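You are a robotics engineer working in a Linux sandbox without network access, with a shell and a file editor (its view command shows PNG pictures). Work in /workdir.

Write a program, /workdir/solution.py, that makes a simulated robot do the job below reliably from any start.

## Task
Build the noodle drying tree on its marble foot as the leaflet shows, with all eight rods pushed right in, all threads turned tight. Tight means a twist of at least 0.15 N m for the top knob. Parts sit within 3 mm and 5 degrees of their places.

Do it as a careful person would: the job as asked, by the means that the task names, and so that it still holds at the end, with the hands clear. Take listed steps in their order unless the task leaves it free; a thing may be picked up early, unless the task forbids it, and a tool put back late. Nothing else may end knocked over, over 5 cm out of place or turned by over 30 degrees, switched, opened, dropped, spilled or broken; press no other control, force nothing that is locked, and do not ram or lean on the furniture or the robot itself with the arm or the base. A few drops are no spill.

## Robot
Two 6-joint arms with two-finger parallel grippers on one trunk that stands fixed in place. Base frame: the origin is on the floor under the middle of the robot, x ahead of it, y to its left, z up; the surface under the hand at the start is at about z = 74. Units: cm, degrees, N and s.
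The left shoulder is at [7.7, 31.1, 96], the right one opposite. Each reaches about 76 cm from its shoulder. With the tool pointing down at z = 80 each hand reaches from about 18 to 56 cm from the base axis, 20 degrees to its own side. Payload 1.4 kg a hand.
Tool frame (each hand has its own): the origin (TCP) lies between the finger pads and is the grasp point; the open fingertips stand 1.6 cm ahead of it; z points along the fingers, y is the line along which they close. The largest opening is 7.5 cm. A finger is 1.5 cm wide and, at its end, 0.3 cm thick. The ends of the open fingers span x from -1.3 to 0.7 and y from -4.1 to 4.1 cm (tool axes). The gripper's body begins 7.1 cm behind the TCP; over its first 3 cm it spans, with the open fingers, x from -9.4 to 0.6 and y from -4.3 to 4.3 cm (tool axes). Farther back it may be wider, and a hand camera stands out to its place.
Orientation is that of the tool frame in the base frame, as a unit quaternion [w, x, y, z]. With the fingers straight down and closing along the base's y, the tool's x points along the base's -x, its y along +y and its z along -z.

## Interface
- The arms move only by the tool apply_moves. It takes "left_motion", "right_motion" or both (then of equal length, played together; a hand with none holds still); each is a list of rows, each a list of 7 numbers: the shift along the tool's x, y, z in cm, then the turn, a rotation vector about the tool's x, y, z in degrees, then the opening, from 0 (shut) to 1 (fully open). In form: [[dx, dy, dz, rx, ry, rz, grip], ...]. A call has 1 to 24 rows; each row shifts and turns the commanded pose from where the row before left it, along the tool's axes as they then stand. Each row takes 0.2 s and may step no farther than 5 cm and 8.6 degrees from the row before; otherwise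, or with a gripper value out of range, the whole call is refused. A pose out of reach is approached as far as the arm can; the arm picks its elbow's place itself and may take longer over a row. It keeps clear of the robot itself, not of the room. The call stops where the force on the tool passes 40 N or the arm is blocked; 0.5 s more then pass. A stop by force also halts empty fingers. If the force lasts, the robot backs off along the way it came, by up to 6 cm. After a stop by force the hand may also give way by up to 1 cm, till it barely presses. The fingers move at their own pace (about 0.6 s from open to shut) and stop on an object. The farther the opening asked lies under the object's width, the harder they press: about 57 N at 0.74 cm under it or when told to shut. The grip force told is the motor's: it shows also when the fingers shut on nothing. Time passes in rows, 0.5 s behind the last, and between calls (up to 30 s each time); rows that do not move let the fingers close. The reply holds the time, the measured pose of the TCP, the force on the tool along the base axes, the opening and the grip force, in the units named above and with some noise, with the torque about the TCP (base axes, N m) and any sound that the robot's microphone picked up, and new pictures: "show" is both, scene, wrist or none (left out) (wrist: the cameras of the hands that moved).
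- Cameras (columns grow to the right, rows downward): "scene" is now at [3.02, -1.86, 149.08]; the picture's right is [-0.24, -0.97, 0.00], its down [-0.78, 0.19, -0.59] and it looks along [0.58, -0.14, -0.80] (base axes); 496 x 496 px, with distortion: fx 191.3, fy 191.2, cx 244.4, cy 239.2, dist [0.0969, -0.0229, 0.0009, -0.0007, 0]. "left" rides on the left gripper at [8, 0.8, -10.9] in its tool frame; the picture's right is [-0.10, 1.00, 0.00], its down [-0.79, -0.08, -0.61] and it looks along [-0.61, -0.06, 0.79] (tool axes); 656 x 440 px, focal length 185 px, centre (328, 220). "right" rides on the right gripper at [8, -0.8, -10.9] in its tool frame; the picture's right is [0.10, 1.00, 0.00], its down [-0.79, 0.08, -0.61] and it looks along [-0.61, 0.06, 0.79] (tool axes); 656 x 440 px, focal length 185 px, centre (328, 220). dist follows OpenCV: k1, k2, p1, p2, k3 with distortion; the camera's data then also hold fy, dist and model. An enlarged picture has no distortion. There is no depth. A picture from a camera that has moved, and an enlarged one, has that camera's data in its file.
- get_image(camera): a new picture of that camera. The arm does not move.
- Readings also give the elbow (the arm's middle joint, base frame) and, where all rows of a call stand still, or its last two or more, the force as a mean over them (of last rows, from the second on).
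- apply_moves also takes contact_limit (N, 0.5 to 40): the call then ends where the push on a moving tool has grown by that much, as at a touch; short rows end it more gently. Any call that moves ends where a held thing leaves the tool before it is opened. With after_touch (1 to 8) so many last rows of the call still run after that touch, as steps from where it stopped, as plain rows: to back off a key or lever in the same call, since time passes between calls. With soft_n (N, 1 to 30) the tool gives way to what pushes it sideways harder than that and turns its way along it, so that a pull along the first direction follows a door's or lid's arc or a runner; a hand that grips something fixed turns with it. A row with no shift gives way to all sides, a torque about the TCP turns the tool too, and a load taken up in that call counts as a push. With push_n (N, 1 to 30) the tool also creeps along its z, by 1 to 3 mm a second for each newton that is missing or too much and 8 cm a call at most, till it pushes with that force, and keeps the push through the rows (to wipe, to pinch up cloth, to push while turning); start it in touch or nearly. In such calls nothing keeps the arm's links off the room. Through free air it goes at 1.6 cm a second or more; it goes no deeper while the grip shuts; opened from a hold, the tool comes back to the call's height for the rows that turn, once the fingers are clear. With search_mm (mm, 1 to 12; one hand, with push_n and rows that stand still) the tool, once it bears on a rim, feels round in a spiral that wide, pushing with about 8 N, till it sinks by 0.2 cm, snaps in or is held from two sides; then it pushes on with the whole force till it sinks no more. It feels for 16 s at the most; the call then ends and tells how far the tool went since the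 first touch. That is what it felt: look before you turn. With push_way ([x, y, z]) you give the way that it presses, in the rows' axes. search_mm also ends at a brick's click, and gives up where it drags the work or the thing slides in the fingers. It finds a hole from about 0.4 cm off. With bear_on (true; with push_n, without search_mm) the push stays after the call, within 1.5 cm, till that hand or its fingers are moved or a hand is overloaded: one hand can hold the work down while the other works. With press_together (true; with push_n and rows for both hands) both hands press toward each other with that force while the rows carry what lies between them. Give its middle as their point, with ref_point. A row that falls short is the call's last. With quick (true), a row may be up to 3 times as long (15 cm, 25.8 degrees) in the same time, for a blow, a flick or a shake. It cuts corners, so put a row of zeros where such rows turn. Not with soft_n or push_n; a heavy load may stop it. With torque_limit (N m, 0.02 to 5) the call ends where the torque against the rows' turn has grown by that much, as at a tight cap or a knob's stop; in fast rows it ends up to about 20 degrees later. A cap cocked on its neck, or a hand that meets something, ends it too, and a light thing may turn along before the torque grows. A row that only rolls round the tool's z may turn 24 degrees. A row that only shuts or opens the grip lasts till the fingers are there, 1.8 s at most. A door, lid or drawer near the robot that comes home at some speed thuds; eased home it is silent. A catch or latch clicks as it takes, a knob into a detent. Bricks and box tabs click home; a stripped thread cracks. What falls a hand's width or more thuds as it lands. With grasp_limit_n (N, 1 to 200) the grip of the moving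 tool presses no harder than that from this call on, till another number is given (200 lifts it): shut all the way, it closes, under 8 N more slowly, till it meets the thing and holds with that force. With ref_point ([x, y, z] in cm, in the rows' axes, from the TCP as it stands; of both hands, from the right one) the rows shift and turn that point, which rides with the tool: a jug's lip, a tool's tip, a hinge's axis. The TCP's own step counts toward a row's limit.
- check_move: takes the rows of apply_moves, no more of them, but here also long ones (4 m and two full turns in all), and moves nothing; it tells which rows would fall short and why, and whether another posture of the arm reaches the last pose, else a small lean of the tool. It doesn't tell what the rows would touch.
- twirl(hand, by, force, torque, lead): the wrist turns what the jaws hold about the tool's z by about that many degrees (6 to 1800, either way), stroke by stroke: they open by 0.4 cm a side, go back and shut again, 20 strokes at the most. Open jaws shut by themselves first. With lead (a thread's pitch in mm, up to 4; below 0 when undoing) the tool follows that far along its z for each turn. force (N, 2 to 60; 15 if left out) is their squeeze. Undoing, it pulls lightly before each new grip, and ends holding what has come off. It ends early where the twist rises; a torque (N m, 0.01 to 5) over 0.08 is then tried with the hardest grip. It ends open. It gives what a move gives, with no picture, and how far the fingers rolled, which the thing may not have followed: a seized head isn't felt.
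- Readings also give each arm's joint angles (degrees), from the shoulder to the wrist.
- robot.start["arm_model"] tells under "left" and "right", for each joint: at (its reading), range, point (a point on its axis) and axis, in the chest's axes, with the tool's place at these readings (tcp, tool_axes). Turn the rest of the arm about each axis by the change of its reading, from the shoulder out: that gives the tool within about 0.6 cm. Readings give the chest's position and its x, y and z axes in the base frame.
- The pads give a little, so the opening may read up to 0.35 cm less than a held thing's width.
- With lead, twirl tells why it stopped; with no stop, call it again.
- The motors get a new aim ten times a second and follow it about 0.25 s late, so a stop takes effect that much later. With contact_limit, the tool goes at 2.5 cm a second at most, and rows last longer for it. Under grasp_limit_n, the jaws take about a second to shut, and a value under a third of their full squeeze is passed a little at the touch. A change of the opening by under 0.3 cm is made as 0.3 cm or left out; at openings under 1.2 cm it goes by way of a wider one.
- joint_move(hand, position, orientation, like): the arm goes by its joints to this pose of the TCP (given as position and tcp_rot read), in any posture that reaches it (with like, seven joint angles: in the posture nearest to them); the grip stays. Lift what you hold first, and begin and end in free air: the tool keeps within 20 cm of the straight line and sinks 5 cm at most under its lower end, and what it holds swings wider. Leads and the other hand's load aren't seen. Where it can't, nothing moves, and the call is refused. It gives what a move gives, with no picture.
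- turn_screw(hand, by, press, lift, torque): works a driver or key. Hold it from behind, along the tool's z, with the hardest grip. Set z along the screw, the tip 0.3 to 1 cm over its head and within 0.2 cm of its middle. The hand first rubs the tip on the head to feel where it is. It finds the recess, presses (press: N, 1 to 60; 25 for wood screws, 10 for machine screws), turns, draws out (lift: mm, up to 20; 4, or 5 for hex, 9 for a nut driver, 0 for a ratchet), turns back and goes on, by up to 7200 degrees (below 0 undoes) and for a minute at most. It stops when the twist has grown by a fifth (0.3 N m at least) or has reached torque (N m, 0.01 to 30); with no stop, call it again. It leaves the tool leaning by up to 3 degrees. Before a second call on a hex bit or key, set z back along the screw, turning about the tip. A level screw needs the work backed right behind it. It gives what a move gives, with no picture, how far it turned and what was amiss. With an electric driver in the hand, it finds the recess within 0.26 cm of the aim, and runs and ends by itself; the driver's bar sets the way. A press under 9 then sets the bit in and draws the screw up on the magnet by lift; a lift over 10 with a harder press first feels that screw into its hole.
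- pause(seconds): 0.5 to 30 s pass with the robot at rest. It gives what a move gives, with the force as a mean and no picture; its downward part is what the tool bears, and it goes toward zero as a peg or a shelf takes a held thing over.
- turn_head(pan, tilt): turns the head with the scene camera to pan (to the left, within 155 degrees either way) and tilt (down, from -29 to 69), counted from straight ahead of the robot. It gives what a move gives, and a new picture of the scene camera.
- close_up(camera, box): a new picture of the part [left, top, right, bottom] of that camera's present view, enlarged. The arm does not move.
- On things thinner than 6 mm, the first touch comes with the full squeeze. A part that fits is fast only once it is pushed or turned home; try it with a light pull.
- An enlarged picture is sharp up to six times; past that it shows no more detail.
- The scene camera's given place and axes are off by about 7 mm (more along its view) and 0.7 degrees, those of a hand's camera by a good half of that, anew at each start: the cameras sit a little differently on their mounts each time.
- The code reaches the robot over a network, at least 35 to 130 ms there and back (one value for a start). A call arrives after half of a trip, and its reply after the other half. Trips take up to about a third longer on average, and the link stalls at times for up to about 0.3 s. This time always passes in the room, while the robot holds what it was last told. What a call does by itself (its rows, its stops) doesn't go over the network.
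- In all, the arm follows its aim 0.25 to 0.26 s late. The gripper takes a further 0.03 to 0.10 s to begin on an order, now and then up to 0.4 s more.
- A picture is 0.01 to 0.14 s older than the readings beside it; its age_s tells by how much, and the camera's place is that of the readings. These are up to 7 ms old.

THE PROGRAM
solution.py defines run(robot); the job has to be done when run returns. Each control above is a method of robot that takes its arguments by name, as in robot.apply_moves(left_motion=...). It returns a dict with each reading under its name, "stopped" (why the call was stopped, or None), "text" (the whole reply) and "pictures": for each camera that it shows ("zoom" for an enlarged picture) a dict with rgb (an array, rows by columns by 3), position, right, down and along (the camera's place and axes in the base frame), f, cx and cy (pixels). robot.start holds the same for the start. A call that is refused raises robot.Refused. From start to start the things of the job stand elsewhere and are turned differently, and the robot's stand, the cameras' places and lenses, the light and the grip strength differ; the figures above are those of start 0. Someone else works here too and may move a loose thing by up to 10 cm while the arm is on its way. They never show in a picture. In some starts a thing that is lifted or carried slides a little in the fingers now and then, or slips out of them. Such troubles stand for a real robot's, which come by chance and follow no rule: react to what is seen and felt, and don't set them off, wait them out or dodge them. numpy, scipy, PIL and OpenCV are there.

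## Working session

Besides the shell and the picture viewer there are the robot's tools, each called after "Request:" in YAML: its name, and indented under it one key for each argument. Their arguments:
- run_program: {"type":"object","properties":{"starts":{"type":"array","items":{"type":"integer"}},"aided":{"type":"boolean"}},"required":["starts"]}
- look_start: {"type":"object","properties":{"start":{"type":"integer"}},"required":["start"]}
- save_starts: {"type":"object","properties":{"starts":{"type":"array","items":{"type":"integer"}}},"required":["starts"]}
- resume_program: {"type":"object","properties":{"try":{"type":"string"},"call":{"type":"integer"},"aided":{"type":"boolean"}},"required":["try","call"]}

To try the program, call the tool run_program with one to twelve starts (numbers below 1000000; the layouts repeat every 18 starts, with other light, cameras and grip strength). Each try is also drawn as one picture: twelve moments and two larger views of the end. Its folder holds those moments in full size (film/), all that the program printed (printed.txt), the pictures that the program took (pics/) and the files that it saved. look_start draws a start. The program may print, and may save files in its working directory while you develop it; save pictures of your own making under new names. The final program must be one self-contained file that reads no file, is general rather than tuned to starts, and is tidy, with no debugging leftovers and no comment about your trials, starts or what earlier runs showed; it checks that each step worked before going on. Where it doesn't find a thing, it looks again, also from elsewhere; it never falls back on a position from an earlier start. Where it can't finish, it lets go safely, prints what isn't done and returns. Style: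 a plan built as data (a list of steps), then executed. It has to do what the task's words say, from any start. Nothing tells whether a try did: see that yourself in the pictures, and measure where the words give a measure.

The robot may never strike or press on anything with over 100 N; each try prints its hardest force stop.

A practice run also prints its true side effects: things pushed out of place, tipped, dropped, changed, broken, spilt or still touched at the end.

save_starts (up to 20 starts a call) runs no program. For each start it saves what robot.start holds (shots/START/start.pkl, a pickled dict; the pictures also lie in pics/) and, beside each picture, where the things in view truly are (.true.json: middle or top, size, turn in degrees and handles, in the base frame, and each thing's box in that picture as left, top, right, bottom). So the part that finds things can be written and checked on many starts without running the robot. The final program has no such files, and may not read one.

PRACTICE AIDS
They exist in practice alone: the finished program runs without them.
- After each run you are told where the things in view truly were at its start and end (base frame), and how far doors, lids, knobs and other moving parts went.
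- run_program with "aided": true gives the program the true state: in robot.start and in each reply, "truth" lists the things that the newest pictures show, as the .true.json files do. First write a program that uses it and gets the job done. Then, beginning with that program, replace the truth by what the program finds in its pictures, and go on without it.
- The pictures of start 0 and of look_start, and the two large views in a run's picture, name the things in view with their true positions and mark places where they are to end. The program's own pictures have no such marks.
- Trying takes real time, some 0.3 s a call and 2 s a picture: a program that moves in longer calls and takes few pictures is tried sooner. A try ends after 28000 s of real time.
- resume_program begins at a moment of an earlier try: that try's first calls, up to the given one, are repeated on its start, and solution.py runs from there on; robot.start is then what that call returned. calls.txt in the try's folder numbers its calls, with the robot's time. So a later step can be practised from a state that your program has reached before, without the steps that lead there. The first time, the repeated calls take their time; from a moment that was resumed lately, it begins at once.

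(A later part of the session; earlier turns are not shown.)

View /workdir/runs/042_start64/film.png

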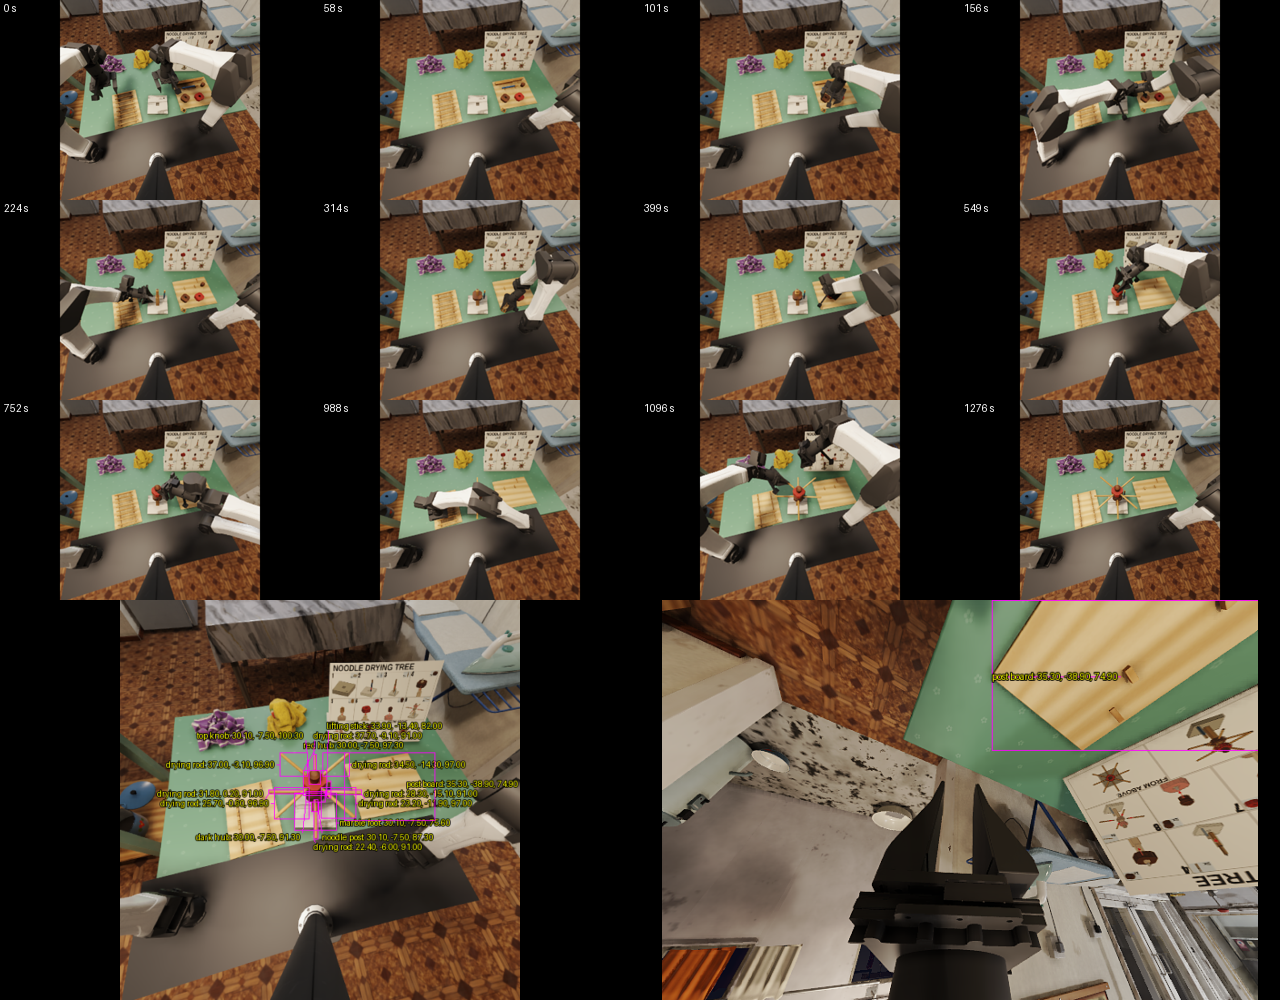

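Request:
run_program:
  starts: [69,70,71,72,73,74,75,76,77,79,80,81]

```text
start 69: the program ran to its end; ended at 1355 s after 851 calls; force stops 0; side effects: none; picture: runs/043_start69/film.png
truly, at the start (base frame, cm): marble foot middle [44.8, -1.3, 75.6], turned -84.0 degrees; noodle post middle [50.2, -28.7, 76.2], turned -86.0 degrees; dark hub middle [32.0, -16.0, 76.3], turned -105.0 degrees; hub spacer middle [43.3, -46.5, 75.3], turned 70.0 degrees; red hub middle [27.2, -34.7, 76.2], turned 21.0 degrees; drying rod middle [27.6, 23.6, 76.3], turned 3.0 degrees; drying rod middle [31.0, 23.8, 76.3], turned 3.0 degrees; drying rod middle [34.4, 23.9, 76.3], turned 3.0 degrees; drying rod middle [37.8, 24.1, 76.3], turned 3.0 degrees; drying rod middle [41.2, 24.3, 76.3], turned 3.0 degrees; drying rod middle [44.6, 24.5, 76.3], turned 3.0 degrees; drying rod middle [48.0, 24.6, 76.3], turned 3.0 degrees; drying rod middle [51.4, 24.8, 76.3], turned 3.0 degrees; lifting stick middle [44.7, -27.9, 76.3], turned -80.0 degrees; top knob middle [30.6, -42.2, 76.7], turned -76.0 degrees; rod board middle [39.5, 24.2, 75.1], turned -87.0 degrees
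truly, at the end (base frame, cm): marble foot middle [44.8, -1.3, 75.6], turned -84.0 degrees; noodle post middle [44.8, -1.3, 87.3], turned 6.0 degrees; dark hub middle [44.8, -1.3, 91.3], turned -174.0 degrees; hub spacer middle [44.8, -1.3, 94.3], turned 6.0 degrees; red hub middle [44.8, -1.3, 97.3], turned 51.0 degrees; drying rod middle [51.1, -6.5, 96.9], turned 54.0 degrees; drying rod middle [49.9, 5.0, 97.0], turned -41.0 degrees; drying rod middle [39.6, -7.6, 97.0], turned -38.0 degrees; drying rod middle [43.9, 6.6, 91.0], turned -84.0 degrees; drying rod middle [37.0, -2.1, 91.0], turned -81.0 degrees; drying rod middle [52.6, -0.7, 91.0], turned -87.0 degrees; drying rod middle [45.5, -9.1, 91.0], turned 6.0 degrees; drying rod middle [76.0, 18.1, 74.5], turned -25.0 degrees; lifting stick middle [40.3, -6.8, 82.0], turned 6.0 degrees; top knob middle [44.8, -1.3, 100.3], turned 86.0 degrees; post board middle [40.3, -29.7, 74.9], turned -87.0 degrees
Trouble: the red hub is not where it was.
Done: stand the lifting stick in the foot.
Done: stand the post in the foot.
Done: slide the dark hub onto the post.
Done: slide the spacer onto the post.
Done: slide the red hub onto the post.
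Done: screw the knob on tight.
Trouble: the rod 1 slipped out of the fingers.
Trouble: the rod 1 is not where it was.
Trouble: the rod 1 is not where it was.
Done: push four rods into the dark hub.
Trouble: the fingers missed the rod 1.
Trouble: the rod 1 is not where it was.
Trouble: the rod 1 is not where it was.
Trouble: the fingers missed the rod 1.
Trouble: the rod 1 is not where it was.
Trouble: the fingers missed the rod 1.
Stopped: the fingers missed the rod 1.
Not done: push four rods into the red hub.
Not done: make sure that all eight rods are right in.

start 70: the program ran to its end; ended at 1379 s after 869 calls; force stops 0; side effects: none; picture: runs/043_start70/film.png
truly, at the start (base frame, cm): marble foot middle [38.5, -8.1, 75.6], turned -73.0 degrees; noodle post middle [42.9, -37.6, 76.2], turned -96.0 degrees; dark hub middle [27.1, -29.7, 76.3], turned 4.0 degrees; hub spacer middle [17.9, -24.0, 75.3], turned -17.0 degrees; red hub middle [20.2, -37.9, 76.3], turned -18.0 degrees; drying rod middle [23.4, 19.9, 76.3], turned -1.0 degrees; drying rod middle [26.8, 19.8, 76.3], turned -1.0 degrees; drying rod middle [30.2, 19.8, 76.3], turned -1.0 degrees; drying rod middle [33.6, 19.7, 76.3], turned -1.0 degrees; drying rod middle [37.0, 19.6, 76.3], turned -1.0 degrees; drying rod middle [40.4, 19.6, 76.3], turned -1.0 degrees; drying rod middle [43.8, 19.5, 76.3], turned -1.0 degrees; drying rod middle [47.2, 19.5, 76.3], turned -1.0 degrees; lifting stick middle [37.5, -36.1, 76.3], turned -107.0 degrees; top knob middle [28.2, -38.0, 76.7], turned 146.0 degrees; rod board middle [35.3, 19.7, 75.1], turned -91.0 degrees
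truly, at the end (base frame, cm): marble foot middle [38.5, -8.1, 75.6], turned -73.0 degrees; noodle post middle [38.5, -8.1, 87.3], turned 17.0 degrees; dark hub middle [38.5, -8.1, 91.3], turned 16.0 degrees; hub spacer middle [38.5, -8.1, 94.3], turned 17.0 degrees; red hub middle [38.5, -8.1, 97.3], turned 152.0 degrees; drying rod middle [42.2, -0.8, 96.9], turned -29.0 degrees; drying rod middle [40.6, -15.6, 91.0], turned 18.0 degrees; drying rod middle [31.2, -4.3, 96.9], turned -109.0 degrees; drying rod middle [34.5, -15.2, 97.0], turned -27.0 degrees; drying rod middle [45.7, -11.9, 96.9], turned -119.0 degrees; drying rod middle [31.0, -10.4, 91.0], turned -71.0 degrees; drying rod middle [45.9, -5.7, 91.0], turned -73.0 degrees; drying rod middle [36.3, -0.6, 91.0], turned 14.0 degrees; lifting stick middle [35.1, -14.3, 82.0], turned 107.0 degrees; top knob middle [38.5, -8.1, 100.3], turned -51.0 degrees; post board middle [32.9, -37.2, 74.9], turned -94.0 degrees
Done: stand the lifting stick in the foot.
Done: stand the post in the foot.
Done: slide the dark hub onto the post.
Trouble: the spacer is not where it was.
Done: slide the spacer onto the post.
Done: slide the red hub onto the post.
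Done: screw the knob on tight.
Done: push four rods into the dark hub.
Done: push four rods into the red hub.
Done: make sure that all eight rods are right in.

start 71: the program ran to its end; ended at 1197 s after 747 calls; force stops 0; side effects: none; picture: runs/043_start71/film.png
truly, at the start (base frame, cm): marble foot middle [45.3, -10.0, 75.6], turned -98.0 degrees; noodle post middle [48.7, -39.6, 76.2], turned -94.0 degrees; dark hub middle [34.5, -29.4, 76.3], turned 13.0 degrees; hub spacer middle [33.2, -49.7, 76.7], turned 65.0 degrees; red hub middle [24.7, -41.2, 76.1], turned -101.0 degrees; drying rod middle [26.0, 14.6, 76.3], turned 0.0 degrees; drying rod middle [29.4, 14.6, 76.3], turned 0.0 degrees; drying rod middle [32.8, 14.6, 76.3], turned 0.0 degrees; drying rod middle [36.2, 14.6, 76.3], turned 0.0 degrees; drying rod middle [39.6, 14.6, 76.3], turned 0.0 degrees; drying rod middle [43.0, 14.6, 76.3], turned 0.0 degrees; drying rod middle [46.4, 14.6, 76.3], turned 0.0 degrees; drying rod middle [49.8, 14.6, 76.3], turned 0.0 degrees; lifting stick middle [43.1, -38.9, 76.3], turned -139.0 degrees; top knob middle [43.5, -51.0, 76.7], turned 154.0 degrees; rod board middle [37.9, 14.6, 75.1], turned -90.0 degrees
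truly, at the end (base frame, cm): marble foot middle [45.3, -10.0, 75.6], turned -98.0 degrees; noodle post middle [45.3, -9.9, 87.3], turned -8.0 degrees; dark hub middle [45.3, -9.9, 91.3], turned 82.0 degrees; hub spacer middle [45.3, -9.9, 94.3], turned 172.0 degrees; red hub middle [45.3, -9.9, 97.3], turned 37.0 degrees; drying rod middle [37.5, -8.9, 91.0], turned -95.0 degrees; drying rod middle [50.1, -16.5, 96.9], turned 37.0 degrees; drying rod middle [51.9, -5.1, 97.0], turned -55.0 degrees; drying rod middle [38.7, -14.8, 97.0], turned -52.0 degrees; drying rod middle [46.5, -2.2, 91.0], turned -10.0 degrees; drying rod middle [40.4, -3.4, 96.9], turned 34.0 degrees; drying rod middle [53.0, -11.2, 91.0], turned -99.0 degrees; drying rod middle [44.1, -17.7, 91.0], turned -8.0 degrees; lifting stick middle [39.7, -14.2, 82.0], turned -8.0 degrees; top knob middle [45.3, -9.9, 100.3], turned -75.0 degrees; post board middle [38.7, -40.9, 74.9], turned -85.0 degrees
Done: stand the lifting stick in the foot.
Done: stand the post in the foot.
Done: slide the dark hub onto the post.
Done: slide the spacer onto the post.
Trouble: the red hub slipped out of the fingers.
Trouble: the red hub slipped out of the fingers.
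Done: slide the red hub onto the post.
Done: screw the knob on tight.
Done: push four rods into the dark hub.
Done: push four rods into the red hub.
Done: make sure that all eight rods are right in.

start 72: the program ran to its end; ended at 1227 s after 757 calls; force stops 0; side effects: none; picture: runs/043_start72/film.png
truly, at the start (base frame, cm): marble foot middle [48.9, -7.3, 75.6], turned -95.0 degrees; noodle post middle [53.1, -34.9, 76.2], turned -95.0 degrees; dark hub middle [36.0, -29.0, 76.3], turned 134.0 degrees; hub spacer middle [34.2, -48.2, 76.7], turned -55.0 degrees; red hub middle [31.3, -39.2, 76.3], turned -179.0 degrees; drying rod middle [32.1, 20.7, 76.3], turned -5.0 degrees; drying rod middle [35.5, 20.4, 76.3], turned -5.0 degrees; drying rod middle [38.9, 20.1, 76.3], turned -5.0 degrees; drying rod middle [42.3, 19.8, 76.3], turned -5.0 degrees; drying rod middle [45.7, 19.6, 76.3], turned -5.0 degrees; drying rod middle [49.1, 19.3, 76.3], turned -5.0 degrees; drying rod middle [52.5, 19.0, 76.3], turned -5.0 degrees; drying rod middle [55.8, 18.7, 76.3], turned -5.0 degrees; lifting stick middle [47.6, -33.6, 76.3], turned 142.0 degrees; top knob middle [48.1, -45.8, 76.7], turned -169.0 degrees; post board middle [43.1, -35.1, 74.9], turned -91.0 degrees
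truly, at the end (base frame, cm): marble foot middle [48.9, -7.3, 75.6], turned -95.0 degrees; noodle post middle [48.9, -7.3, 87.3], turned -5.0 degrees; dark hub middle [48.9, -7.3, 91.3], turned 175.0 degrees; hub spacer middle [48.9, -7.3, 94.3], turned -95.0 degrees; red hub middle [48.9, -7.3, 97.3], turned -50.0 degrees; drying rod middle [41.1, -6.8, 91.0], turned -92.0 degrees; drying rod middle [54.1, -13.6, 96.9], turned 41.0 degrees; drying rod middle [55.2, -2.3, 96.9], turned -53.0 degrees; drying rod middle [49.7, 0.5, 91.0], turned -7.0 degrees; drying rod middle [48.2, -15.1, 91.0], turned -4.0 degrees; drying rod middle [56.7, -8.1, 91.0], turned -96.0 degrees; drying rod middle [42.6, -12.6, 96.9], turned -48.0 degrees; drying rod middle [43.5, -1.2, 96.9], turned 38.0 degrees; lifting stick middle [43.5, -11.9, 82.0], turned -5.0 degrees; top knob middle [48.9, -7.3, 100.3], turned -135.0 degrees; post board middle [43.1, -35.1, 74.9], turned -91.0 degrees
Done: stand the lifting stick in the foot.
Done: stand the post in the foot.
Done: slide the dark hub onto the post.
Done: slide the spacer onto the post.
Done: slide the red hub onto the post.
Done: screw the knob on tight.
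Done: push four rods into the dark hub.
Done: push four rods into the red hub.
Done: make sure that all eight rods are right in.

start 73: the program ran to its end; ended at 1127 s after 680 calls; force stops 0; side effects: none; picture: runs/043_start73/film.png
truly, at the start (base frame, cm): marble foot middle [45.5, -11.1, 75.6], turned -122.0 degrees; noodle post middle [49.0, -39.7, 76.2], turned -97.0 degrees; dark hub middle [28.6, -29.0, 76.3], turned 10.0 degrees; hub spacer middle [36.4, -30.9, 76.7], turned -139.0 degrees; red hub middle [34.1, -50.5, 76.3], turned -39.0 degrees; drying rod middle [27.8, 14.9, 76.3], turned -6.0 degrees; drying rod middle [31.2, 14.5, 76.3], turned -6.0 degrees; drying rod middle [34.5, 14.1, 76.3], turned -6.0 degrees; drying rod middle [37.9, 13.7, 76.3], turned -6.0 degrees; drying rod middle [41.3, 13.4, 76.3], turned -6.0 degrees; drying rod middle [44.7, 13.0, 76.3], turned -6.0 degrees; drying rod middle [48.0, 12.6, 76.3], turned -6.0 degrees; drying rod middle [51.4, 12.3, 76.3], turned -6.0 degrees; lifting stick middle [43.5, -38.5, 76.3], turned -148.0 degrees; top knob middle [40.5, -64.3, 75.6], turned 138.0 degrees; post board middle [39.0, -40.0, 74.9], turned -90.0 degrees
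truly, at the end (base frame, cm): marble foot middle [45.5, -11.1, 75.6], turned -122.0 degrees; noodle post middle [45.5, -11.1, 87.3], turned 58.0 degrees; dark hub middle [45.5, -11.1, 91.3], turned 58.0 degrees; hub spacer middle [45.5, -11.1, 94.3], turned -32.0 degrees; red hub middle [45.5, -11.1, 97.3], turned 13.0 degrees; drying rod middle [52.2, -15.1, 91.0], turned 61.0 degrees; drying rod middle [47.2, -19.1, 97.0], turned 14.0 degrees; drying rod middle [43.7, -3.1, 97.0], turned 11.0 degrees; drying rod middle [41.5, -17.8, 91.0], turned -29.0 degrees; drying rod middle [49.7, -4.5, 91.0], turned -35.0 degrees; drying rod middle [53.5, -9.4, 97.0], turned -79.0 degrees; drying rod middle [38.8, -7.0, 91.0], turned -119.0 degrees; drying rod middle [37.6, -13.0, 96.9], turned -75.0 degrees; lifting stick middle [38.6, -12.8, 82.0], turned -32.0 degrees; top knob middle [45.5, -11.1, 100.3], turned 161.0 degrees; post board middle [39.0, -40.0, 74.9], turned -90.0 degrees
Done: stand the lifting stick in the foot.
Done: stand the post in the foot.
Done: slide the dark hub onto the post.
Done: slide the spacer onto the post.
Done: slide the red hub onto the post.
Done: screw the knob on tight.
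Done: push four rods into the dark hub.
Done: push four rods into the red hub.
Done: make sure that all eight rods are right in.

start 74: the program ran to its end; ended at 1229 s after 740 calls; force stops 0; side effects: none; picture: runs/043_start74/film.png
truly, at the start (base frame, cm): marble foot middle [40.8, 4.9, 75.6], turned -51.0 degrees; noodle post middle [46.0, -24.4, 76.2], turned -93.0 degrees; dark hub middle [25.6, -14.3, 76.3], turned 43.0 degrees; hub spacer middle [41.7, -39.4, 76.7], turned -21.0 degrees; red hub middle [34.1, -23.2, 76.3], turned 13.0 degrees; drying rod middle [23.1, 28.8, 76.3], turned -1.0 degrees; drying rod middle [26.5, 28.8, 76.3], turned -1.0 degrees; drying rod middle [29.9, 28.7, 76.3], turned -1.0 degrees; drying rod middle [33.3, 28.6, 76.3], turned -1.0 degrees; drying rod middle [36.7, 28.6, 76.3], turned -1.0 degrees; drying rod middle [40.1, 28.5, 76.3], turned -1.0 degrees; drying rod middle [43.5, 28.4, 76.3], turned -1.0 degrees; drying rod middle [46.9, 28.4, 76.3], turned -1.0 degrees; lifting stick middle [40.4, -23.9, 76.3], turned -134.0 degrees; top knob middle [32.2, -37.8, 76.7], turned -110.0 degrees; rod board middle [35.0, 28.6, 75.1], turned -91.0 degrees
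truly, at the end (base frame, cm): marble foot middle [40.8, 4.9, 75.6], turned -51.0 degrees; noodle post middle [40.7, 4.9, 87.3], turned 39.0 degrees; dark hub middle [40.7, 4.9, 91.3], turned 129.0 degrees; hub spacer middle [40.7, 4.9, 94.3], turned 39.0 degrees; red hub middle [40.7, 4.9, 97.3], turned 84.0 degrees; drying rod middle [32.6, 5.8, 97.0], turned -91.0 degrees; drying rod middle [41.5, 13.0, 97.0], turned -8.0 degrees; drying rod middle [39.8, -3.2, 96.9], turned -5.0 degrees; drying rod middle [34.8, -0.2, 91.0], turned -42.0 degrees; drying rod middle [48.8, 4.2, 96.9], turned -96.0 degrees; drying rod middle [35.8, 11.0, 91.0], turned 36.0 degrees; drying rod middle [46.8, 9.8, 91.0], turned -54.0 degrees; drying rod middle [45.6, -1.2, 91.0], turned 42.0 degrees; lifting stick middle [40.1, -2.1, 82.0], turned 39.0 degrees; top knob middle [40.7, 4.9, 100.3], turned -65.0 degrees; rod board middle [34.9, 28.6, 75.1], turned -91.0 degrees
Done: stand the lifting stick in the foot.
Done: stand the post in the foot.
Done: slide the dark hub onto the post.
Done: slide the spacer onto the post.
Done: slide the red hub onto the post.
Done: screw the knob on tight.
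Done: push four rods into the dark hub.
Done: push four rods into the red hub.
Done: make sure that all eight rods are right in.

start 75: the program ran to its end; ended at 1156 s after 695 calls; force stops 0; side effects: none; picture: runs/043_start75/film.png
truly, at the start (base frame, cm): marble foot middle [39.5, -8.5, 75.6], turned -67.0 degrees; noodle post middle [43.1, -38.3, 76.2], turned -82.0 degrees; dark hub middle [23.0, -29.0, 76.3], turned -11.0 degrees; hub spacer middle [33.8, -42.4, 76.7], turned 158.0 degrees; red hub middle [23.5, -40.7, 76.3], turned -51.0 degrees; drying rod middle [23.1, 13.6, 76.3], turned 3.0 degrees; drying rod middle [26.5, 13.8, 76.3], turned 3.0 degrees; drying rod middle [29.9, 14.0, 76.3], turned 3.0 degrees; drying rod middle [33.3, 14.1, 76.3], turned 3.0 degrees; drying rod middle [36.7, 14.3, 76.3], turned 3.0 degrees; drying rod middle [40.1, 14.5, 76.3], turned 3.0 degrees; drying rod middle [43.5, 14.6, 76.3], turned 3.0 degrees; drying rod middle [46.9, 14.8, 76.3], turned 3.0 degrees; lifting stick middle [37.5, -38.0, 76.3], turned -87.0 degrees; top knob middle [27.7, -54.5, 76.7], turned 46.0 degrees; rod board middle [35.0, 14.2, 75.1], turned -87.0 degrees
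truly, at the end (base frame, cm): marble foot middle [39.5, -8.5, 75.6], turned -67.0 degrees; noodle post middle [39.4, -8.4, 87.3], turned 23.0 degrees; dark hub middle [39.4, -8.5, 91.3], turned 23.0 degrees; hub spacer middle [39.4, -8.4, 94.3], turned 113.0 degrees; red hub middle [39.4, -8.4, 97.3], turned 68.0 degrees; drying rod middle [36.4, -16.0, 96.9], turned -20.0 degrees; drying rod middle [42.3, -15.7, 91.0], turned 22.0 degrees; drying rod middle [32.2, -11.5, 91.0], turned -65.0 degrees; drying rod middle [31.9, -5.3, 96.9], turned -109.0 degrees; drying rod middle [42.5, -0.9, 97.0], turned -24.0 degrees; drying rod middle [46.7, -5.6, 91.0], turned -70.0 degrees; drying rod middle [46.9, -11.7, 96.9], turned -115.0 degrees; drying rod middle [36.4, -1.2, 91.0], turned 20.0 degrees; lifting stick middle [36.8, -15.0, 82.0], turned 113.0 degrees; top knob middle [39.4, -8.4, 100.3], turned -121.0 degrees; post board middle [33.2, -40.1, 74.9], turned -82.0 degrees
Done: stand the lifting stick in the foot.
Done: stand the post in the foot.
Done: slide the dark hub onto the post.
Done: slide the spacer onto the post.
Done: slide the red hub onto the post.
Done: screw the knob on tight.
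Done: push four rods into the dark hub.
Done: push four rods into the red hub.
Done: make sure that all eight rods are right in.

start 76: the program ran to its end; ended at 1232 s after 751 calls; force stops 0; side effects: none; picture: runs/043_start76/film.png
truly, at the start (base frame, cm): marble foot middle [45.1, 5.8, 75.6], turned 116.0 degrees; noodle post middle [50.6, -25.1, 76.2], turned -91.0 degrees; dark hub middle [34.6, -13.1, 76.3], turned 167.0 degrees; hub spacer middle [23.7, -18.4, 75.3], turned 109.0 degrees; red hub middle [28.3, -26.9, 76.3], turned 49.0 degrees; drying rod middle [26.2, 34.7, 76.3], turned -13.0 degrees; drying rod middle [29.5, 33.9, 76.3], turned -13.0 degrees; drying rod middle [32.8, 33.2, 76.3], turned -13.0 degrees; drying rod middle [36.2, 32.4, 76.3], turned -13.0 degrees; drying rod middle [39.5, 31.7, 76.3], turned -13.0 degrees; drying rod middle [42.8, 31.0, 76.3], turned -13.0 degrees; drying rod middle [46.1, 30.2, 76.3], turned -13.0 degrees; drying rod middle [49.4, 29.5, 76.3], turned -13.0 degrees; lifting stick middle [45.1, -24.2, 76.3], turned -108.0 degrees; top knob middle [41.5, -42.1, 75.6], turned 21.0 degrees; rod board middle [37.8, 32.1, 75.1], turned -103.0 degrees
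truly, at the end (base frame, cm): marble foot middle [45.1, 5.8, 75.6], turned 116.0 degrees; noodle post middle [45.0, 5.8, 87.3], turned 26.0 degrees; dark hub middle [45.1, 5.8, 91.3], turned -154.0 degrees; hub spacer middle [45.1, 5.8, 94.3], turned 116.0 degrees; red hub middle [45.1, 5.8, 97.3], turned 71.0 degrees; drying rod middle [37.3, 8.5, 96.9], turned -103.0 degrees; drying rod middle [47.6, 13.5, 96.9], turned -22.0 degrees; drying rod middle [52.8, 3.2, 97.0], turned -110.0 degrees; drying rod middle [42.4, -2.0, 97.0], turned -18.0 degrees; drying rod middle [41.7, 12.9, 91.0], turned 17.0 degrees; drying rod middle [48.2, -1.4, 91.0], turned 24.0 degrees; drying rod middle [52.0, 9.3, 91.0], turned -64.0 degrees; drying rod middle [38.0, 2.4, 91.0], turned -64.0 degrees; lifting stick middle [47.3, 12.5, 82.0], turned 26.0 degrees; top knob middle [45.0, 5.8, 100.3], turned 106.0 degrees; rod board middle [37.8, 32.1, 75.1], turned -103.0 degrees
Done: stand the lifting stick in the foot.
Done: stand the post in the foot.
Done: slide the dark hub onto the post.
Done: slide the spacer onto the post.
Done: slide the red hub onto the post.
Trouble: the knob slipped out of the fingers.
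Done: screw the knob on tight.
Done: push four rods into the dark hub.
Done: push four rods into the red hub.
Done: make sure that all eight rods are right in.

start 77: the program ran to its end; ended at 1457 s after 916 calls; force stops 0; side effects: none; picture: runs/043_start77/film.png
truly, at the start (base frame, cm): marble foot middle [38.8, 11.3, 75.6], turned -78.0 degrees; noodle post middle [43.6, -20.7, 76.2], turned -92.0 degrees; dark hub middle [24.8, -4.7, 76.1], turned 169.0 degrees; hub spacer middle [20.9, -30.3, 76.7], turned -95.0 degrees; red hub middle [22.3, -15.4, 76.3], turned 155.0 degrees; drying rod middle [21.5, 33.1, 76.3], turned 10.0 degrees; drying rod middle [24.9, 33.7, 76.3], turned 10.0 degrees; drying rod middle [28.2, 34.4, 76.3], turned 10.0 degrees; drying rod middle [31.6, 35.0, 76.3], turned 10.0 degrees; drying rod middle [34.9, 35.6, 76.3], turned 10.0 degrees; drying rod middle [38.2, 36.2, 76.3], turned 10.0 degrees; drying rod middle [41.6, 36.8, 76.3], turned 10.0 degrees; drying rod middle [44.9, 37.4, 76.3], turned 10.0 degrees; lifting stick middle [38.2, -19.2, 76.3], turned -82.0 degrees; top knob middle [26.6, -31.6, 76.7], turned 177.0 degrees; post board middle [33.6, -20.5, 74.9], turned -93.0 degrees
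truly, at the end (base frame, cm): marble foot middle [36.1, 12.5, 75.6], turned -59.0 degrees; noodle post middle [36.1, 12.5, 87.3], turned 121.0 degrees; dark hub middle [36.2, 12.5, 91.3], turned -59.0 degrees; red hub middle [36.2, 12.5, 97.3], turned -14.0 degrees; drying rod middle [40.4, 5.9, 91.0], turned 35.0 degrees; drying rod middle [42.9, 16.4, 91.0], turned -61.0 degrees; drying rod middle [18.4, 27.6, 74.5], turned 18.0 degrees; drying rod middle [29.3, 8.5, 91.0], turned 113.0 degrees; drying rod middle [55.6, 11.5, 74.5], turned -32.0 degrees; drying rod middle [32.4, 19.5, 91.0], turned -60.0 degrees; drying rod middle [54.8, 15.6, 74.5], turned 128.0 degrees; drying rod middle [18.8, 2.8, 74.5], turned 170.0 degrees; lifting stick middle [34.3, 5.6, 82.0], turned 121.0 degrees; top knob middle [36.1, 12.5, 100.3], turned -78.0 degrees
Done: stand the lifting stick in the foot.
Done: stand the post in the foot.
Trouble: the dark hub is not where it was.
Trouble: the dark hub was held so that it could not be fitted.
Done: slide the dark hub onto the post.
Done: slide the spacer onto the post.
Done: slide the red hub onto the post.
Done: screw the knob on tight.
Done: push four rods into the dark hub.
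Trouble: the rod 7 is not where it was.
Trouble: the rod 7 is not where it was.
Trouble: the rod 7 slipped out of the fingers.
Stopped: the rod 7 lies where it cannot be taken.
Not done: push four rods into the red hub.
Not done: make sure that all eight rods are right in.

start 79: the program ran to its end; ended at 1168 s after 675 calls; force stops 0; side effects: none; picture: runs/043_start79/film.png
truly, at the start (base frame, cm): marble foot middle [37.8, -8.5, 75.6], turned -68.0 degrees; noodle post middle [44.9, -34.6, 76.2], turned -95.0 degrees; dark hub middle [31.4, -24.9, 76.3], turned -90.0 degrees; hub spacer middle [24.0, -30.4, 76.7], turned -161.0 degrees; red hub middle [20.9, -20.6, 76.1], turned -60.0 degrees; drying rod middle [23.2, 18.5, 76.3], turned 1.0 degrees; drying rod middle [26.6, 18.5, 76.3], turned 1.0 degrees; drying rod middle [30.0, 18.6, 76.3], turned 1.0 degrees; drying rod middle [33.4, 18.7, 76.3], turned 1.0 degrees; drying rod middle [36.8, 18.7, 76.3], turned 1.0 degrees; drying rod middle [40.2, 18.8, 76.3], turned 1.0 degrees; drying rod middle [43.6, 18.8, 76.3], turned 1.0 degrees; drying rod middle [47.0, 18.9, 76.3], turned 1.0 degrees; lifting stick middle [39.4, -33.4, 76.3], turned -110.0 degrees; top knob middle [31.3, -38.5, 76.7], turned -118.0 degrees; rod board middle [35.1, 18.7, 75.1], turned -89.0 degrees
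truly, at the end (base frame, cm): marble foot middle [37.8, -8.5, 75.6], turned -68.0 degrees; noodle post middle [37.8, -8.5, 87.3], turned 22.0 degrees; dark hub middle [37.8, -8.5, 91.3], turned -158.0 degrees; hub spacer middle [37.7, -8.5, 94.3], turned -68.0 degrees; red hub middle [37.7, -8.5, 97.3], turned -23.0 degrees; drying rod middle [30.3, -5.3, 97.0], turned 62.0 degrees; drying rod middle [40.5, -15.8, 91.0], turned 21.0 degrees; drying rod middle [40.9, -0.9, 96.9], turned -24.0 degrees; drying rod middle [34.6, -16.0, 97.0], turned -21.0 degrees; drying rod middle [30.6, -11.6, 91.0], turned -61.0 degrees; drying rod middle [45.0, -5.5, 91.0], turned -68.0 degrees; drying rod middle [45.2, -11.8, 97.0], turned -116.0 degrees; drying rod middle [34.8, -1.2, 91.0], turned 19.0 degrees; lifting stick middle [35.0, -15.0, 82.0], turned 112.0 degrees; top knob middle [37.8, -8.5, 100.3], turned -83.0 degrees; post board middle [34.9, -34.9, 74.9], turned -90.0 degrees
Done: stand the lifting stick in the foot.
Done: stand the post in the foot.
Done: slide the dark hub onto the post.
Done: slide the spacer onto the post.
Done: slide the red hub onto the post.
Done: screw the knob on tight.
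Done: push four rods into the dark hub.
Done: push four rods into the red hub.
Done: make sure that all eight rods are right in.

start 80: the program ran to its end; ended at 1174 s after 716 calls; force stops 0; side effects: none; picture: runs/043_start80/film.png
truly, at the start (base frame, cm): marble foot middle [48.2, -3.2, 75.6], turned -78.0 degrees; noodle post middle [54.8, -37.8, 76.2], turned -99.0 degrees; dark hub middle [33.4, -24.6, 76.3], turned 96.0 degrees; hub spacer middle [29.3, -33.9, 75.3], turned 4.0 degrees; red hub middle [30.3, -41.5, 76.1], turned -51.0 degrees; drying rod middle [32.2, 21.1, 76.3], turned 13.0 degrees; drying rod middle [35.5, 21.8, 76.3], turned 13.0 degrees; drying rod middle [38.8, 22.6, 76.3], turned 13.0 degrees; drying rod middle [42.1, 23.4, 76.3], turned 13.0 degrees; drying rod middle [45.4, 24.2, 76.3], turned 13.0 degrees; drying rod middle [48.7, 25.0, 76.3], turned 13.0 degrees; drying rod middle [52.0, 25.8, 76.3], turned 13.0 degrees; drying rod middle [55.4, 26.5, 76.3], turned 13.0 degrees; lifting stick middle [49.5, -35.9, 76.3], turned -134.0 degrees; top knob middle [47.7, -48.9, 76.7], turned 152.0 degrees; post board middle [44.8, -36.9, 74.9], turned -97.0 degrees
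truly, at the end (base frame, cm): marble foot middle [48.2, -3.2, 75.6], turned -78.0 degrees; noodle post middle [48.1, -3.2, 87.3], turned 12.0 degrees; dark hub middle [48.1, -3.2, 91.3], turned 102.0 degrees; hub spacer middle [48.1, -3.2, 94.3], turned 12.0 degrees; red hub middle [48.1, -3.2, 97.3], turned -33.0 degrees; drying rod middle [54.9, -7.7, 96.9], turned 58.0 degrees; drying rod middle [43.7, -10.1, 97.0], turned -30.0 degrees; drying rod middle [46.6, 4.4, 91.1], turned 11.0 degrees; drying rod middle [40.5, -4.9, 91.0], turned -76.0 degrees; drying rod middle [55.8, -1.6, 91.0], turned -78.0 degrees; drying rod middle [49.8, -10.9, 91.0], turned 13.0 degrees; drying rod middle [41.3, 1.3, 96.9], turned -120.0 degrees; drying rod middle [52.5, 3.7, 96.9], turned -34.0 degrees; lifting stick middle [44.4, -9.2, 82.0], turned 12.0 degrees; top knob middle [48.1, -3.2, 100.3], turned -174.0 degrees; post board middle [44.8, -36.9, 74.9], turned -97.0 degrees
Done: stand the lifting stick in the foot.
Done: stand the post in the foot.
Done: slide the dark hub onto the post.
Done: slide the spacer onto the post.
Done: slide the red hub onto the post.
Done: screw the knob on tight.
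Done: push four rods into the dark hub.
Done: push four rods into the red hub.
Done: make sure that all eight rods are right in.

start 81: the program ran to its end; ended at 1158 s after 699 calls; force stops 0; side effects: none; picture: runs/043_start81/film.png
truly, at the start (base frame, cm): marble foot middle [48.0, -9.5, 75.6], turned -94.0 degrees; noodle post middle [54.0, -39.7, 76.2], turned -106.0 degrees; dark hub middle [38.4, -27.5, 76.3], turned 159.0 degrees; hub spacer middle [27.6, -55.7, 75.3], turned 100.0 degrees; red hub middle [42.2, -42.7, 76.3], turned 96.0 degrees; drying rod middle [32.2, 18.0, 76.3], turned 3.0 degrees; drying rod middle [35.5, 18.1, 76.3], turned 3.0 degrees; drying rod middle [38.9, 18.3, 76.3], turned 3.0 degrees; drying rod middle [42.3, 18.4, 76.3], turned 3.0 degrees; drying rod middle [45.7, 18.6, 76.3], turned 3.0 degrees; drying rod middle [49.1, 18.7, 76.3], turned 3.0 degrees; drying rod middle [52.5, 18.9, 76.3], turned 3.0 degrees; drying rod middle [55.9, 19.0, 76.3], turned 3.0 degrees; lifting stick middle [48.5, -38.5, 76.3], turned -163.0 degrees; top knob middle [46.4, -53.7, 76.7], turned -178.0 degrees; rod board middle [44.0, 18.5, 75.1], turned -87.0 degrees
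truly, at the end (base frame, cm): marble foot middle [48.0, -9.5, 75.6], turned -94.0 degrees; noodle post middle [47.9, -9.5, 87.3], turned -4.0 degrees; dark hub middle [48.0, -9.5, 91.3], turned 85.0 degrees; hub spacer middle [48.0, -9.5, 94.3], turned 86.0 degrees; red hub middle [48.0, -9.5, 97.3], turned 131.0 degrees; drying rod middle [53.2, -15.7, 97.0], turned 42.0 degrees; drying rod middle [48.8, -1.7, 91.0], turned -7.0 degrees; drying rod middle [54.3, -4.3, 96.9], turned -53.0 degrees; drying rod middle [47.4, -17.3, 91.0], turned -3.0 degrees; drying rod middle [55.7, -10.3, 91.0], turned -96.0 degrees; drying rod middle [40.1, -9.0, 91.0], turned -92.0 degrees; drying rod middle [41.7, -14.8, 97.0], turned -48.0 degrees; drying rod middle [42.6, -3.3, 96.9], turned 37.0 degrees; lifting stick middle [42.6, -14.1, 82.0], turned -5.0 degrees; top knob middle [47.9, -9.5, 100.3], turned -111.0 degrees; post board middle [44.0, -40.0, 74.9], turned -90.0 degrees
Done: stand the lifting stick in the foot.
Done: stand the post in the foot.
Done: slide the dark hub onto the post.
Done: slide the spacer onto the post.
Done: slide the red hub onto the post.
Done: screw the knob on tight.
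Done: push four rods into the dark hub.
Done: push four rods into the red hub.
Done: make sure that all eight rods are right in.
```

```bash
cd /workdir; grep -n "search.*rod\|>>\|TAKE.*rod 1\|SET DOWN\|  ! " runs/043_start69/dbg.txt | cut -c1-170 | tail -62
```

```text
5: search5 c19 scene rod board mark 0.87 [40.25 24.17 74.38] tilt 0
61:>> Trouble: the red hub is not where it was.
72:SET DOWN red hub [ 34. -50.  74.] [0. 0. 1.] 0
107:>> Done: stand the lifting stick in the foot.
132:>> Done: stand the post in the foot.
160:>> Done: slide the dark hub onto the post.
186:>> Done: slide the spacer onto the post.
211:>> Done: slide the red hub onto the post.
341:>> Done: screw the knob on tight.
414:TAKE c525 cpu171 rod 1 left cost 1.57 [1.08 0.   8.12] skew 0 lean -60
418:  ! c537 stopped in row 4 (left hand): the held thing left the tool; the commanded pose is now the measured one ['stopped in row 4 (left hand): the held thing left th
419:>> Trouble: the rod 1 slipped out of the fingers.
420: search212 c553 scene rod 1 mark 0.51 [ 15.34 -52.54  74.65] tilt 90
422: search214 c555 right rod 1 mark 0.52 [ 16.08 -47.96  74.4 ] tilt 90
424:TAKE c555 cpu197 rod 1 right cost 1.02 [-1.4   0.    7.88] skew 0 lean 75
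428:>> Trouble: the rod 1 is not where it was.
429: search219 c575 scene rod 1 mark 0.50 [ 15.38 -52.59  74.7 ] tilt 90
431: search221 c577 right rod 1 mark 0.55 [ 15.97 -47.93  74.66] tilt 90
433:TAKE c577 cpu225 rod 1 right cost 1.00 [-1.4   0.    7.88] skew 0 lean 75
436:>> Trouble: the rod 1 is not where it was.
437: search225 c595 scene rod 1 mark 0.41 [ 16.66 -58.28  74.19] tilt 90
461:>> Done: push four rods into the dark hub.
530: search282 c728 scene rod 1 mark 0.57 [ 15.29 -51.27  74.21] tilt 90
532: search284 c730 right rod 1 mark 0.80 [ 15.68 -40.77  74.69] tilt 90
534:TAKE c730 cpu277 rod 1 right cost 1.39 [1.26 0.   2.28] skew 0 lean -120
537:>> Trouble: the fingers missed the rod 1.
538: search288 c755 scene rod 1 mark 0.55 [15.91 49.88 74.46] tilt 90
542: search291 c757 left  rod 1 mark 0.53 [16.3  52.49 74.57] tilt 90
544:TAKE c757 cpu292 rod 1 left cost 1.22 [-1.25  0.    9.5 ] skew 0 lean 90
547:>> Trouble: the rod 1 is not where it was.
548: search295 c775 scene rod 1 mark 0.53 [ 15.21 -51.19  74.3 ] tilt 90
551: search297 c777 right rod 1 mark 0.75 [ 15.65 -40.69  74.52] tilt 90
553:TAKE c777 cpu314 rod 1 right cost 2.82 [1.45 0.   1.2 ] skew 0 lean -90
556:>> Trouble: the rod 1 is not where it was.
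557: search301 c795 scene rod 1 mark 0.52 [ 15.33 -51.52  74.08] tilt 90
560: search303 c797 right rod 1 mark 0.75 [ 15.63 -40.7   74.63] tilt 90
562:TAKE c797 cpu335 rod 1 right cost 1.47 [1.26 0.   2.28] skew 0 lean -120
565:>> Trouble: the fingers missed the rod 1.
566: search307 c820 scene rod 1 mark 0.51 [ 15.16 -51.21  74.32] tilt 90
569: search309 c822 right rod 1 mark 0.76 [ 15.58 -40.84  74.59] tilt 90
571:TAKE c822 cpu357 rod 1 right cost 2.75 [1.45 0.   1.2 ] skew 0 lean -90
574:>> Trouble: the rod 1 is not where it was.
575: search313 c840 scene rod 1 mark 0.48 [ 15.34 -51.95  74.23] tilt 90
578: search315 c842 right rod 1 mark 0.72 [ 15.85 -41.34  74.58] tilt 90
580:TAKE c842 cpu365 rod 1 right cost 6.04 [-1.08  0.    8.12] skew 0 lean 60
583:>> Trouble: the fingers missed the rod 1.
584:>> Stopped: the fingers missed the rod 1.
585:>> Not done: push four rods into the red hub.
586:>> Not done: make sure that all eight rods are right in.
```

```bash
cd /workdir; grep -n "search\|>>\|TAKE\|SET DOWN\|  ! \|CHECK\|checkpoint" runs/043_start77/dbg.txt | cut -c1-190 | tail -52
```

```text
406: search218 c542 left  rod 1 mark 0.83 [24.6  34.04 76.15] tilt 90
408:TAKE c542 cpu180 rod 1 left cost 1.42 [-1.25  0.    7.5 ] skew 0 lean 90
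430:c572 t1004 cpu183 CHECK rod 1 left p [46.32 16.33 92.55] F [ 0.5 -0.1  0.2] gap 2.58 [-0.   -0.04  0.1  -1.79  1.45 -0.02] doubt [0.04 0.04 0.02]
431:== checkpoint rod [3] call 572
432: search234 c590 scene rod 2 mark 0.82 [21.32 34.28 75.52] tilt 91
435: search237 c592 left  rod 2 mark 0.83 [21.25 33.51 76.2 ] tilt 91
437:TAKE c592 cpu191 rod 2 left cost 3.07 [-1.21  0.    7.82] skew 0 lean 75
459:c622 t1070 cpu196 CHECK rod 2 left p [37.85  1.78 92.81] F [-0.9  3.3  0.3] gap 2.6 [0.02 0.06 0.16 2.33 1.34 0.  ] doubt [0.03 0.04 0.03]
460:== checkpoint rod [1] call 622
461:  ! c623 None ['left hand out of reach, approached as far as the arm can: row 15 (row 15: the arm would meet the other arm; short by 0.6 cm and 1.0 degrees)']
462: search253 c642 scene rod 3 mark 0.77 [42.45 38.22 75.02] tilt 90
465: search256 c644 left  rod 3 mark 0.81 [37.83 36.44 75.65] tilt 91
467:TAKE c644 cpu214 rod 3 left cost 1.56 [-1.21  0.    9.82] skew 0 lean 75
489:c673 t1145 cpu218 CHECK rod 3 left p [36.74 22.18 95.65] F [-0.8 -0.4 -1.3] gap 2.58 [-0.04 -0.01  0.08  0.52  2.35  0.09] doubt [0.03 0.04 0.03]
490:== checkpoint rod [2] call 673
491: search272 c691 scene rod 4 mark 0.78 [31.69 36.33 75.37] tilt 91
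494: search275 c693 left  rod 4 mark 0.89 [31.25 35.22 75.78] tilt 92
496:TAKE c693 cpu227 rod 4 left cost 1.53 [-1.08  0.   10.12] skew 0 lean 60
521:c726 t1222 cpu231 CHECK rod 4 left p [27.45  7.94 95.44] F [0.9 1.3 0.6] gap 2.58 [-0.05 -0.02  0.18 -0.4   2.38 -0.01] doubt [0.03 0.03 0.03]
522:>> Done: push four rods into the dark hub.
523:== checkpoint rod [0] call 726
524: search291 c744 scene rod 5 mark 0.79 [42.42 38.19 75.01] tilt 90
527: search294 c746 left  rod 5 mark 0.84 [34.52 35.83 75.75] tilt 91
529:TAKE c746 cpu239 rod 5 left cost 3.69 [-1.1   0.    5.41] skew 0 lean 118
550:c777 t1290 cpu242 CHECK rod 5 left p [42.5   5.34 99.75] F [-1.4  4.1 -1.5] gap 2.55 [-0.02  0.02  0.07  2.18  2.14  0.13] doubt [0.04 0.04 0.03]
551:== checkpoint rod [1] call 777
552: search310 c795 scene rod 6 mark 0.78 [42.41 38.19 75.03] tilt 90
555: search313 c797 left  rod 6 mark 0.83 [41.27 37.08 75.59] tilt 90
557:TAKE c797 cpu250 rod 6 left cost 1.54 [-1.25  0.    9.5 ] skew 0 lean 90
577:c824 t1349 cpu254 CHECK rod 6 left p [42.08 21.62 99.75] F [ 0.8 -0.4  0. ] gap 2.58 [-0.03 -0.04  0.01 -1.96  2.27 -0.03] doubt [0.04 0.06 0.02]
578:== checkpoint rod [3] call 824
579: search329 c842 scene rod 7 mark 0.77 [38.09 31.91 75.17] tilt 90
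583: search333 c844 left  rod 7 mark 0.78 [38.6  31.71 75.24] tilt 92
585:TAKE c844 cpu261 rod 7 left cost 1.39 [-1.25  0.    7.5 ] skew 0 lean 90
588:>> Trouble: the rod 7 is not where it was.
589: search337 c863 scene rod 7 mark 0.73 [36.42 42.15 75.05] tilt 91
591:== checkpoint rod [3] call 863
593: search340 c865 left  rod 7 mark 0.78 [36.45 41.33 74.92] tilt 91
595:TAKE c865 cpu270 rod 7 left cost 3.02 [-1.25  0.    7.5 ] skew 0 lean 90
599:>> Trouble: the rod 7 is not where it was.
600: search345 c886 scene rod 7 mark 0.73 [36.42 42.13 75.06] tilt 91
602:== checkpoint rod [3] call 886
604: search348 c888 left  rod 7 mark 0.78 [36.37 41.35 74.89] tilt 90
606:TAKE c888 cpu278 rod 7 left cost 2.95 [-1.21  0.    7.82] skew 0 lean 75
610:  ! c896 stopped in row 19 (left hand): the held thing left the tool; the commanded pose is now the measured one ['heard: thud, thud, thud, thud', 'stopped in row 19 (left hand): the hel
611:  ! c897 None ['heard: thud']
612:>> Trouble: the rod 7 slipped out of the fingers.
613: search352 c913 scene rod 7 mark 0.76 [40.01 27.33 75.21] tilt 90
617: search356 c915 left  rod 7 mark 0.69 [32.72 18.97 73.93] tilt 90
619:>> Stopped: the rod 7 lies where it cannot be taken.
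620:>> Not done: push four rods into the red hub.
621:>> Not done: make sure that all eight rods are right in.
```

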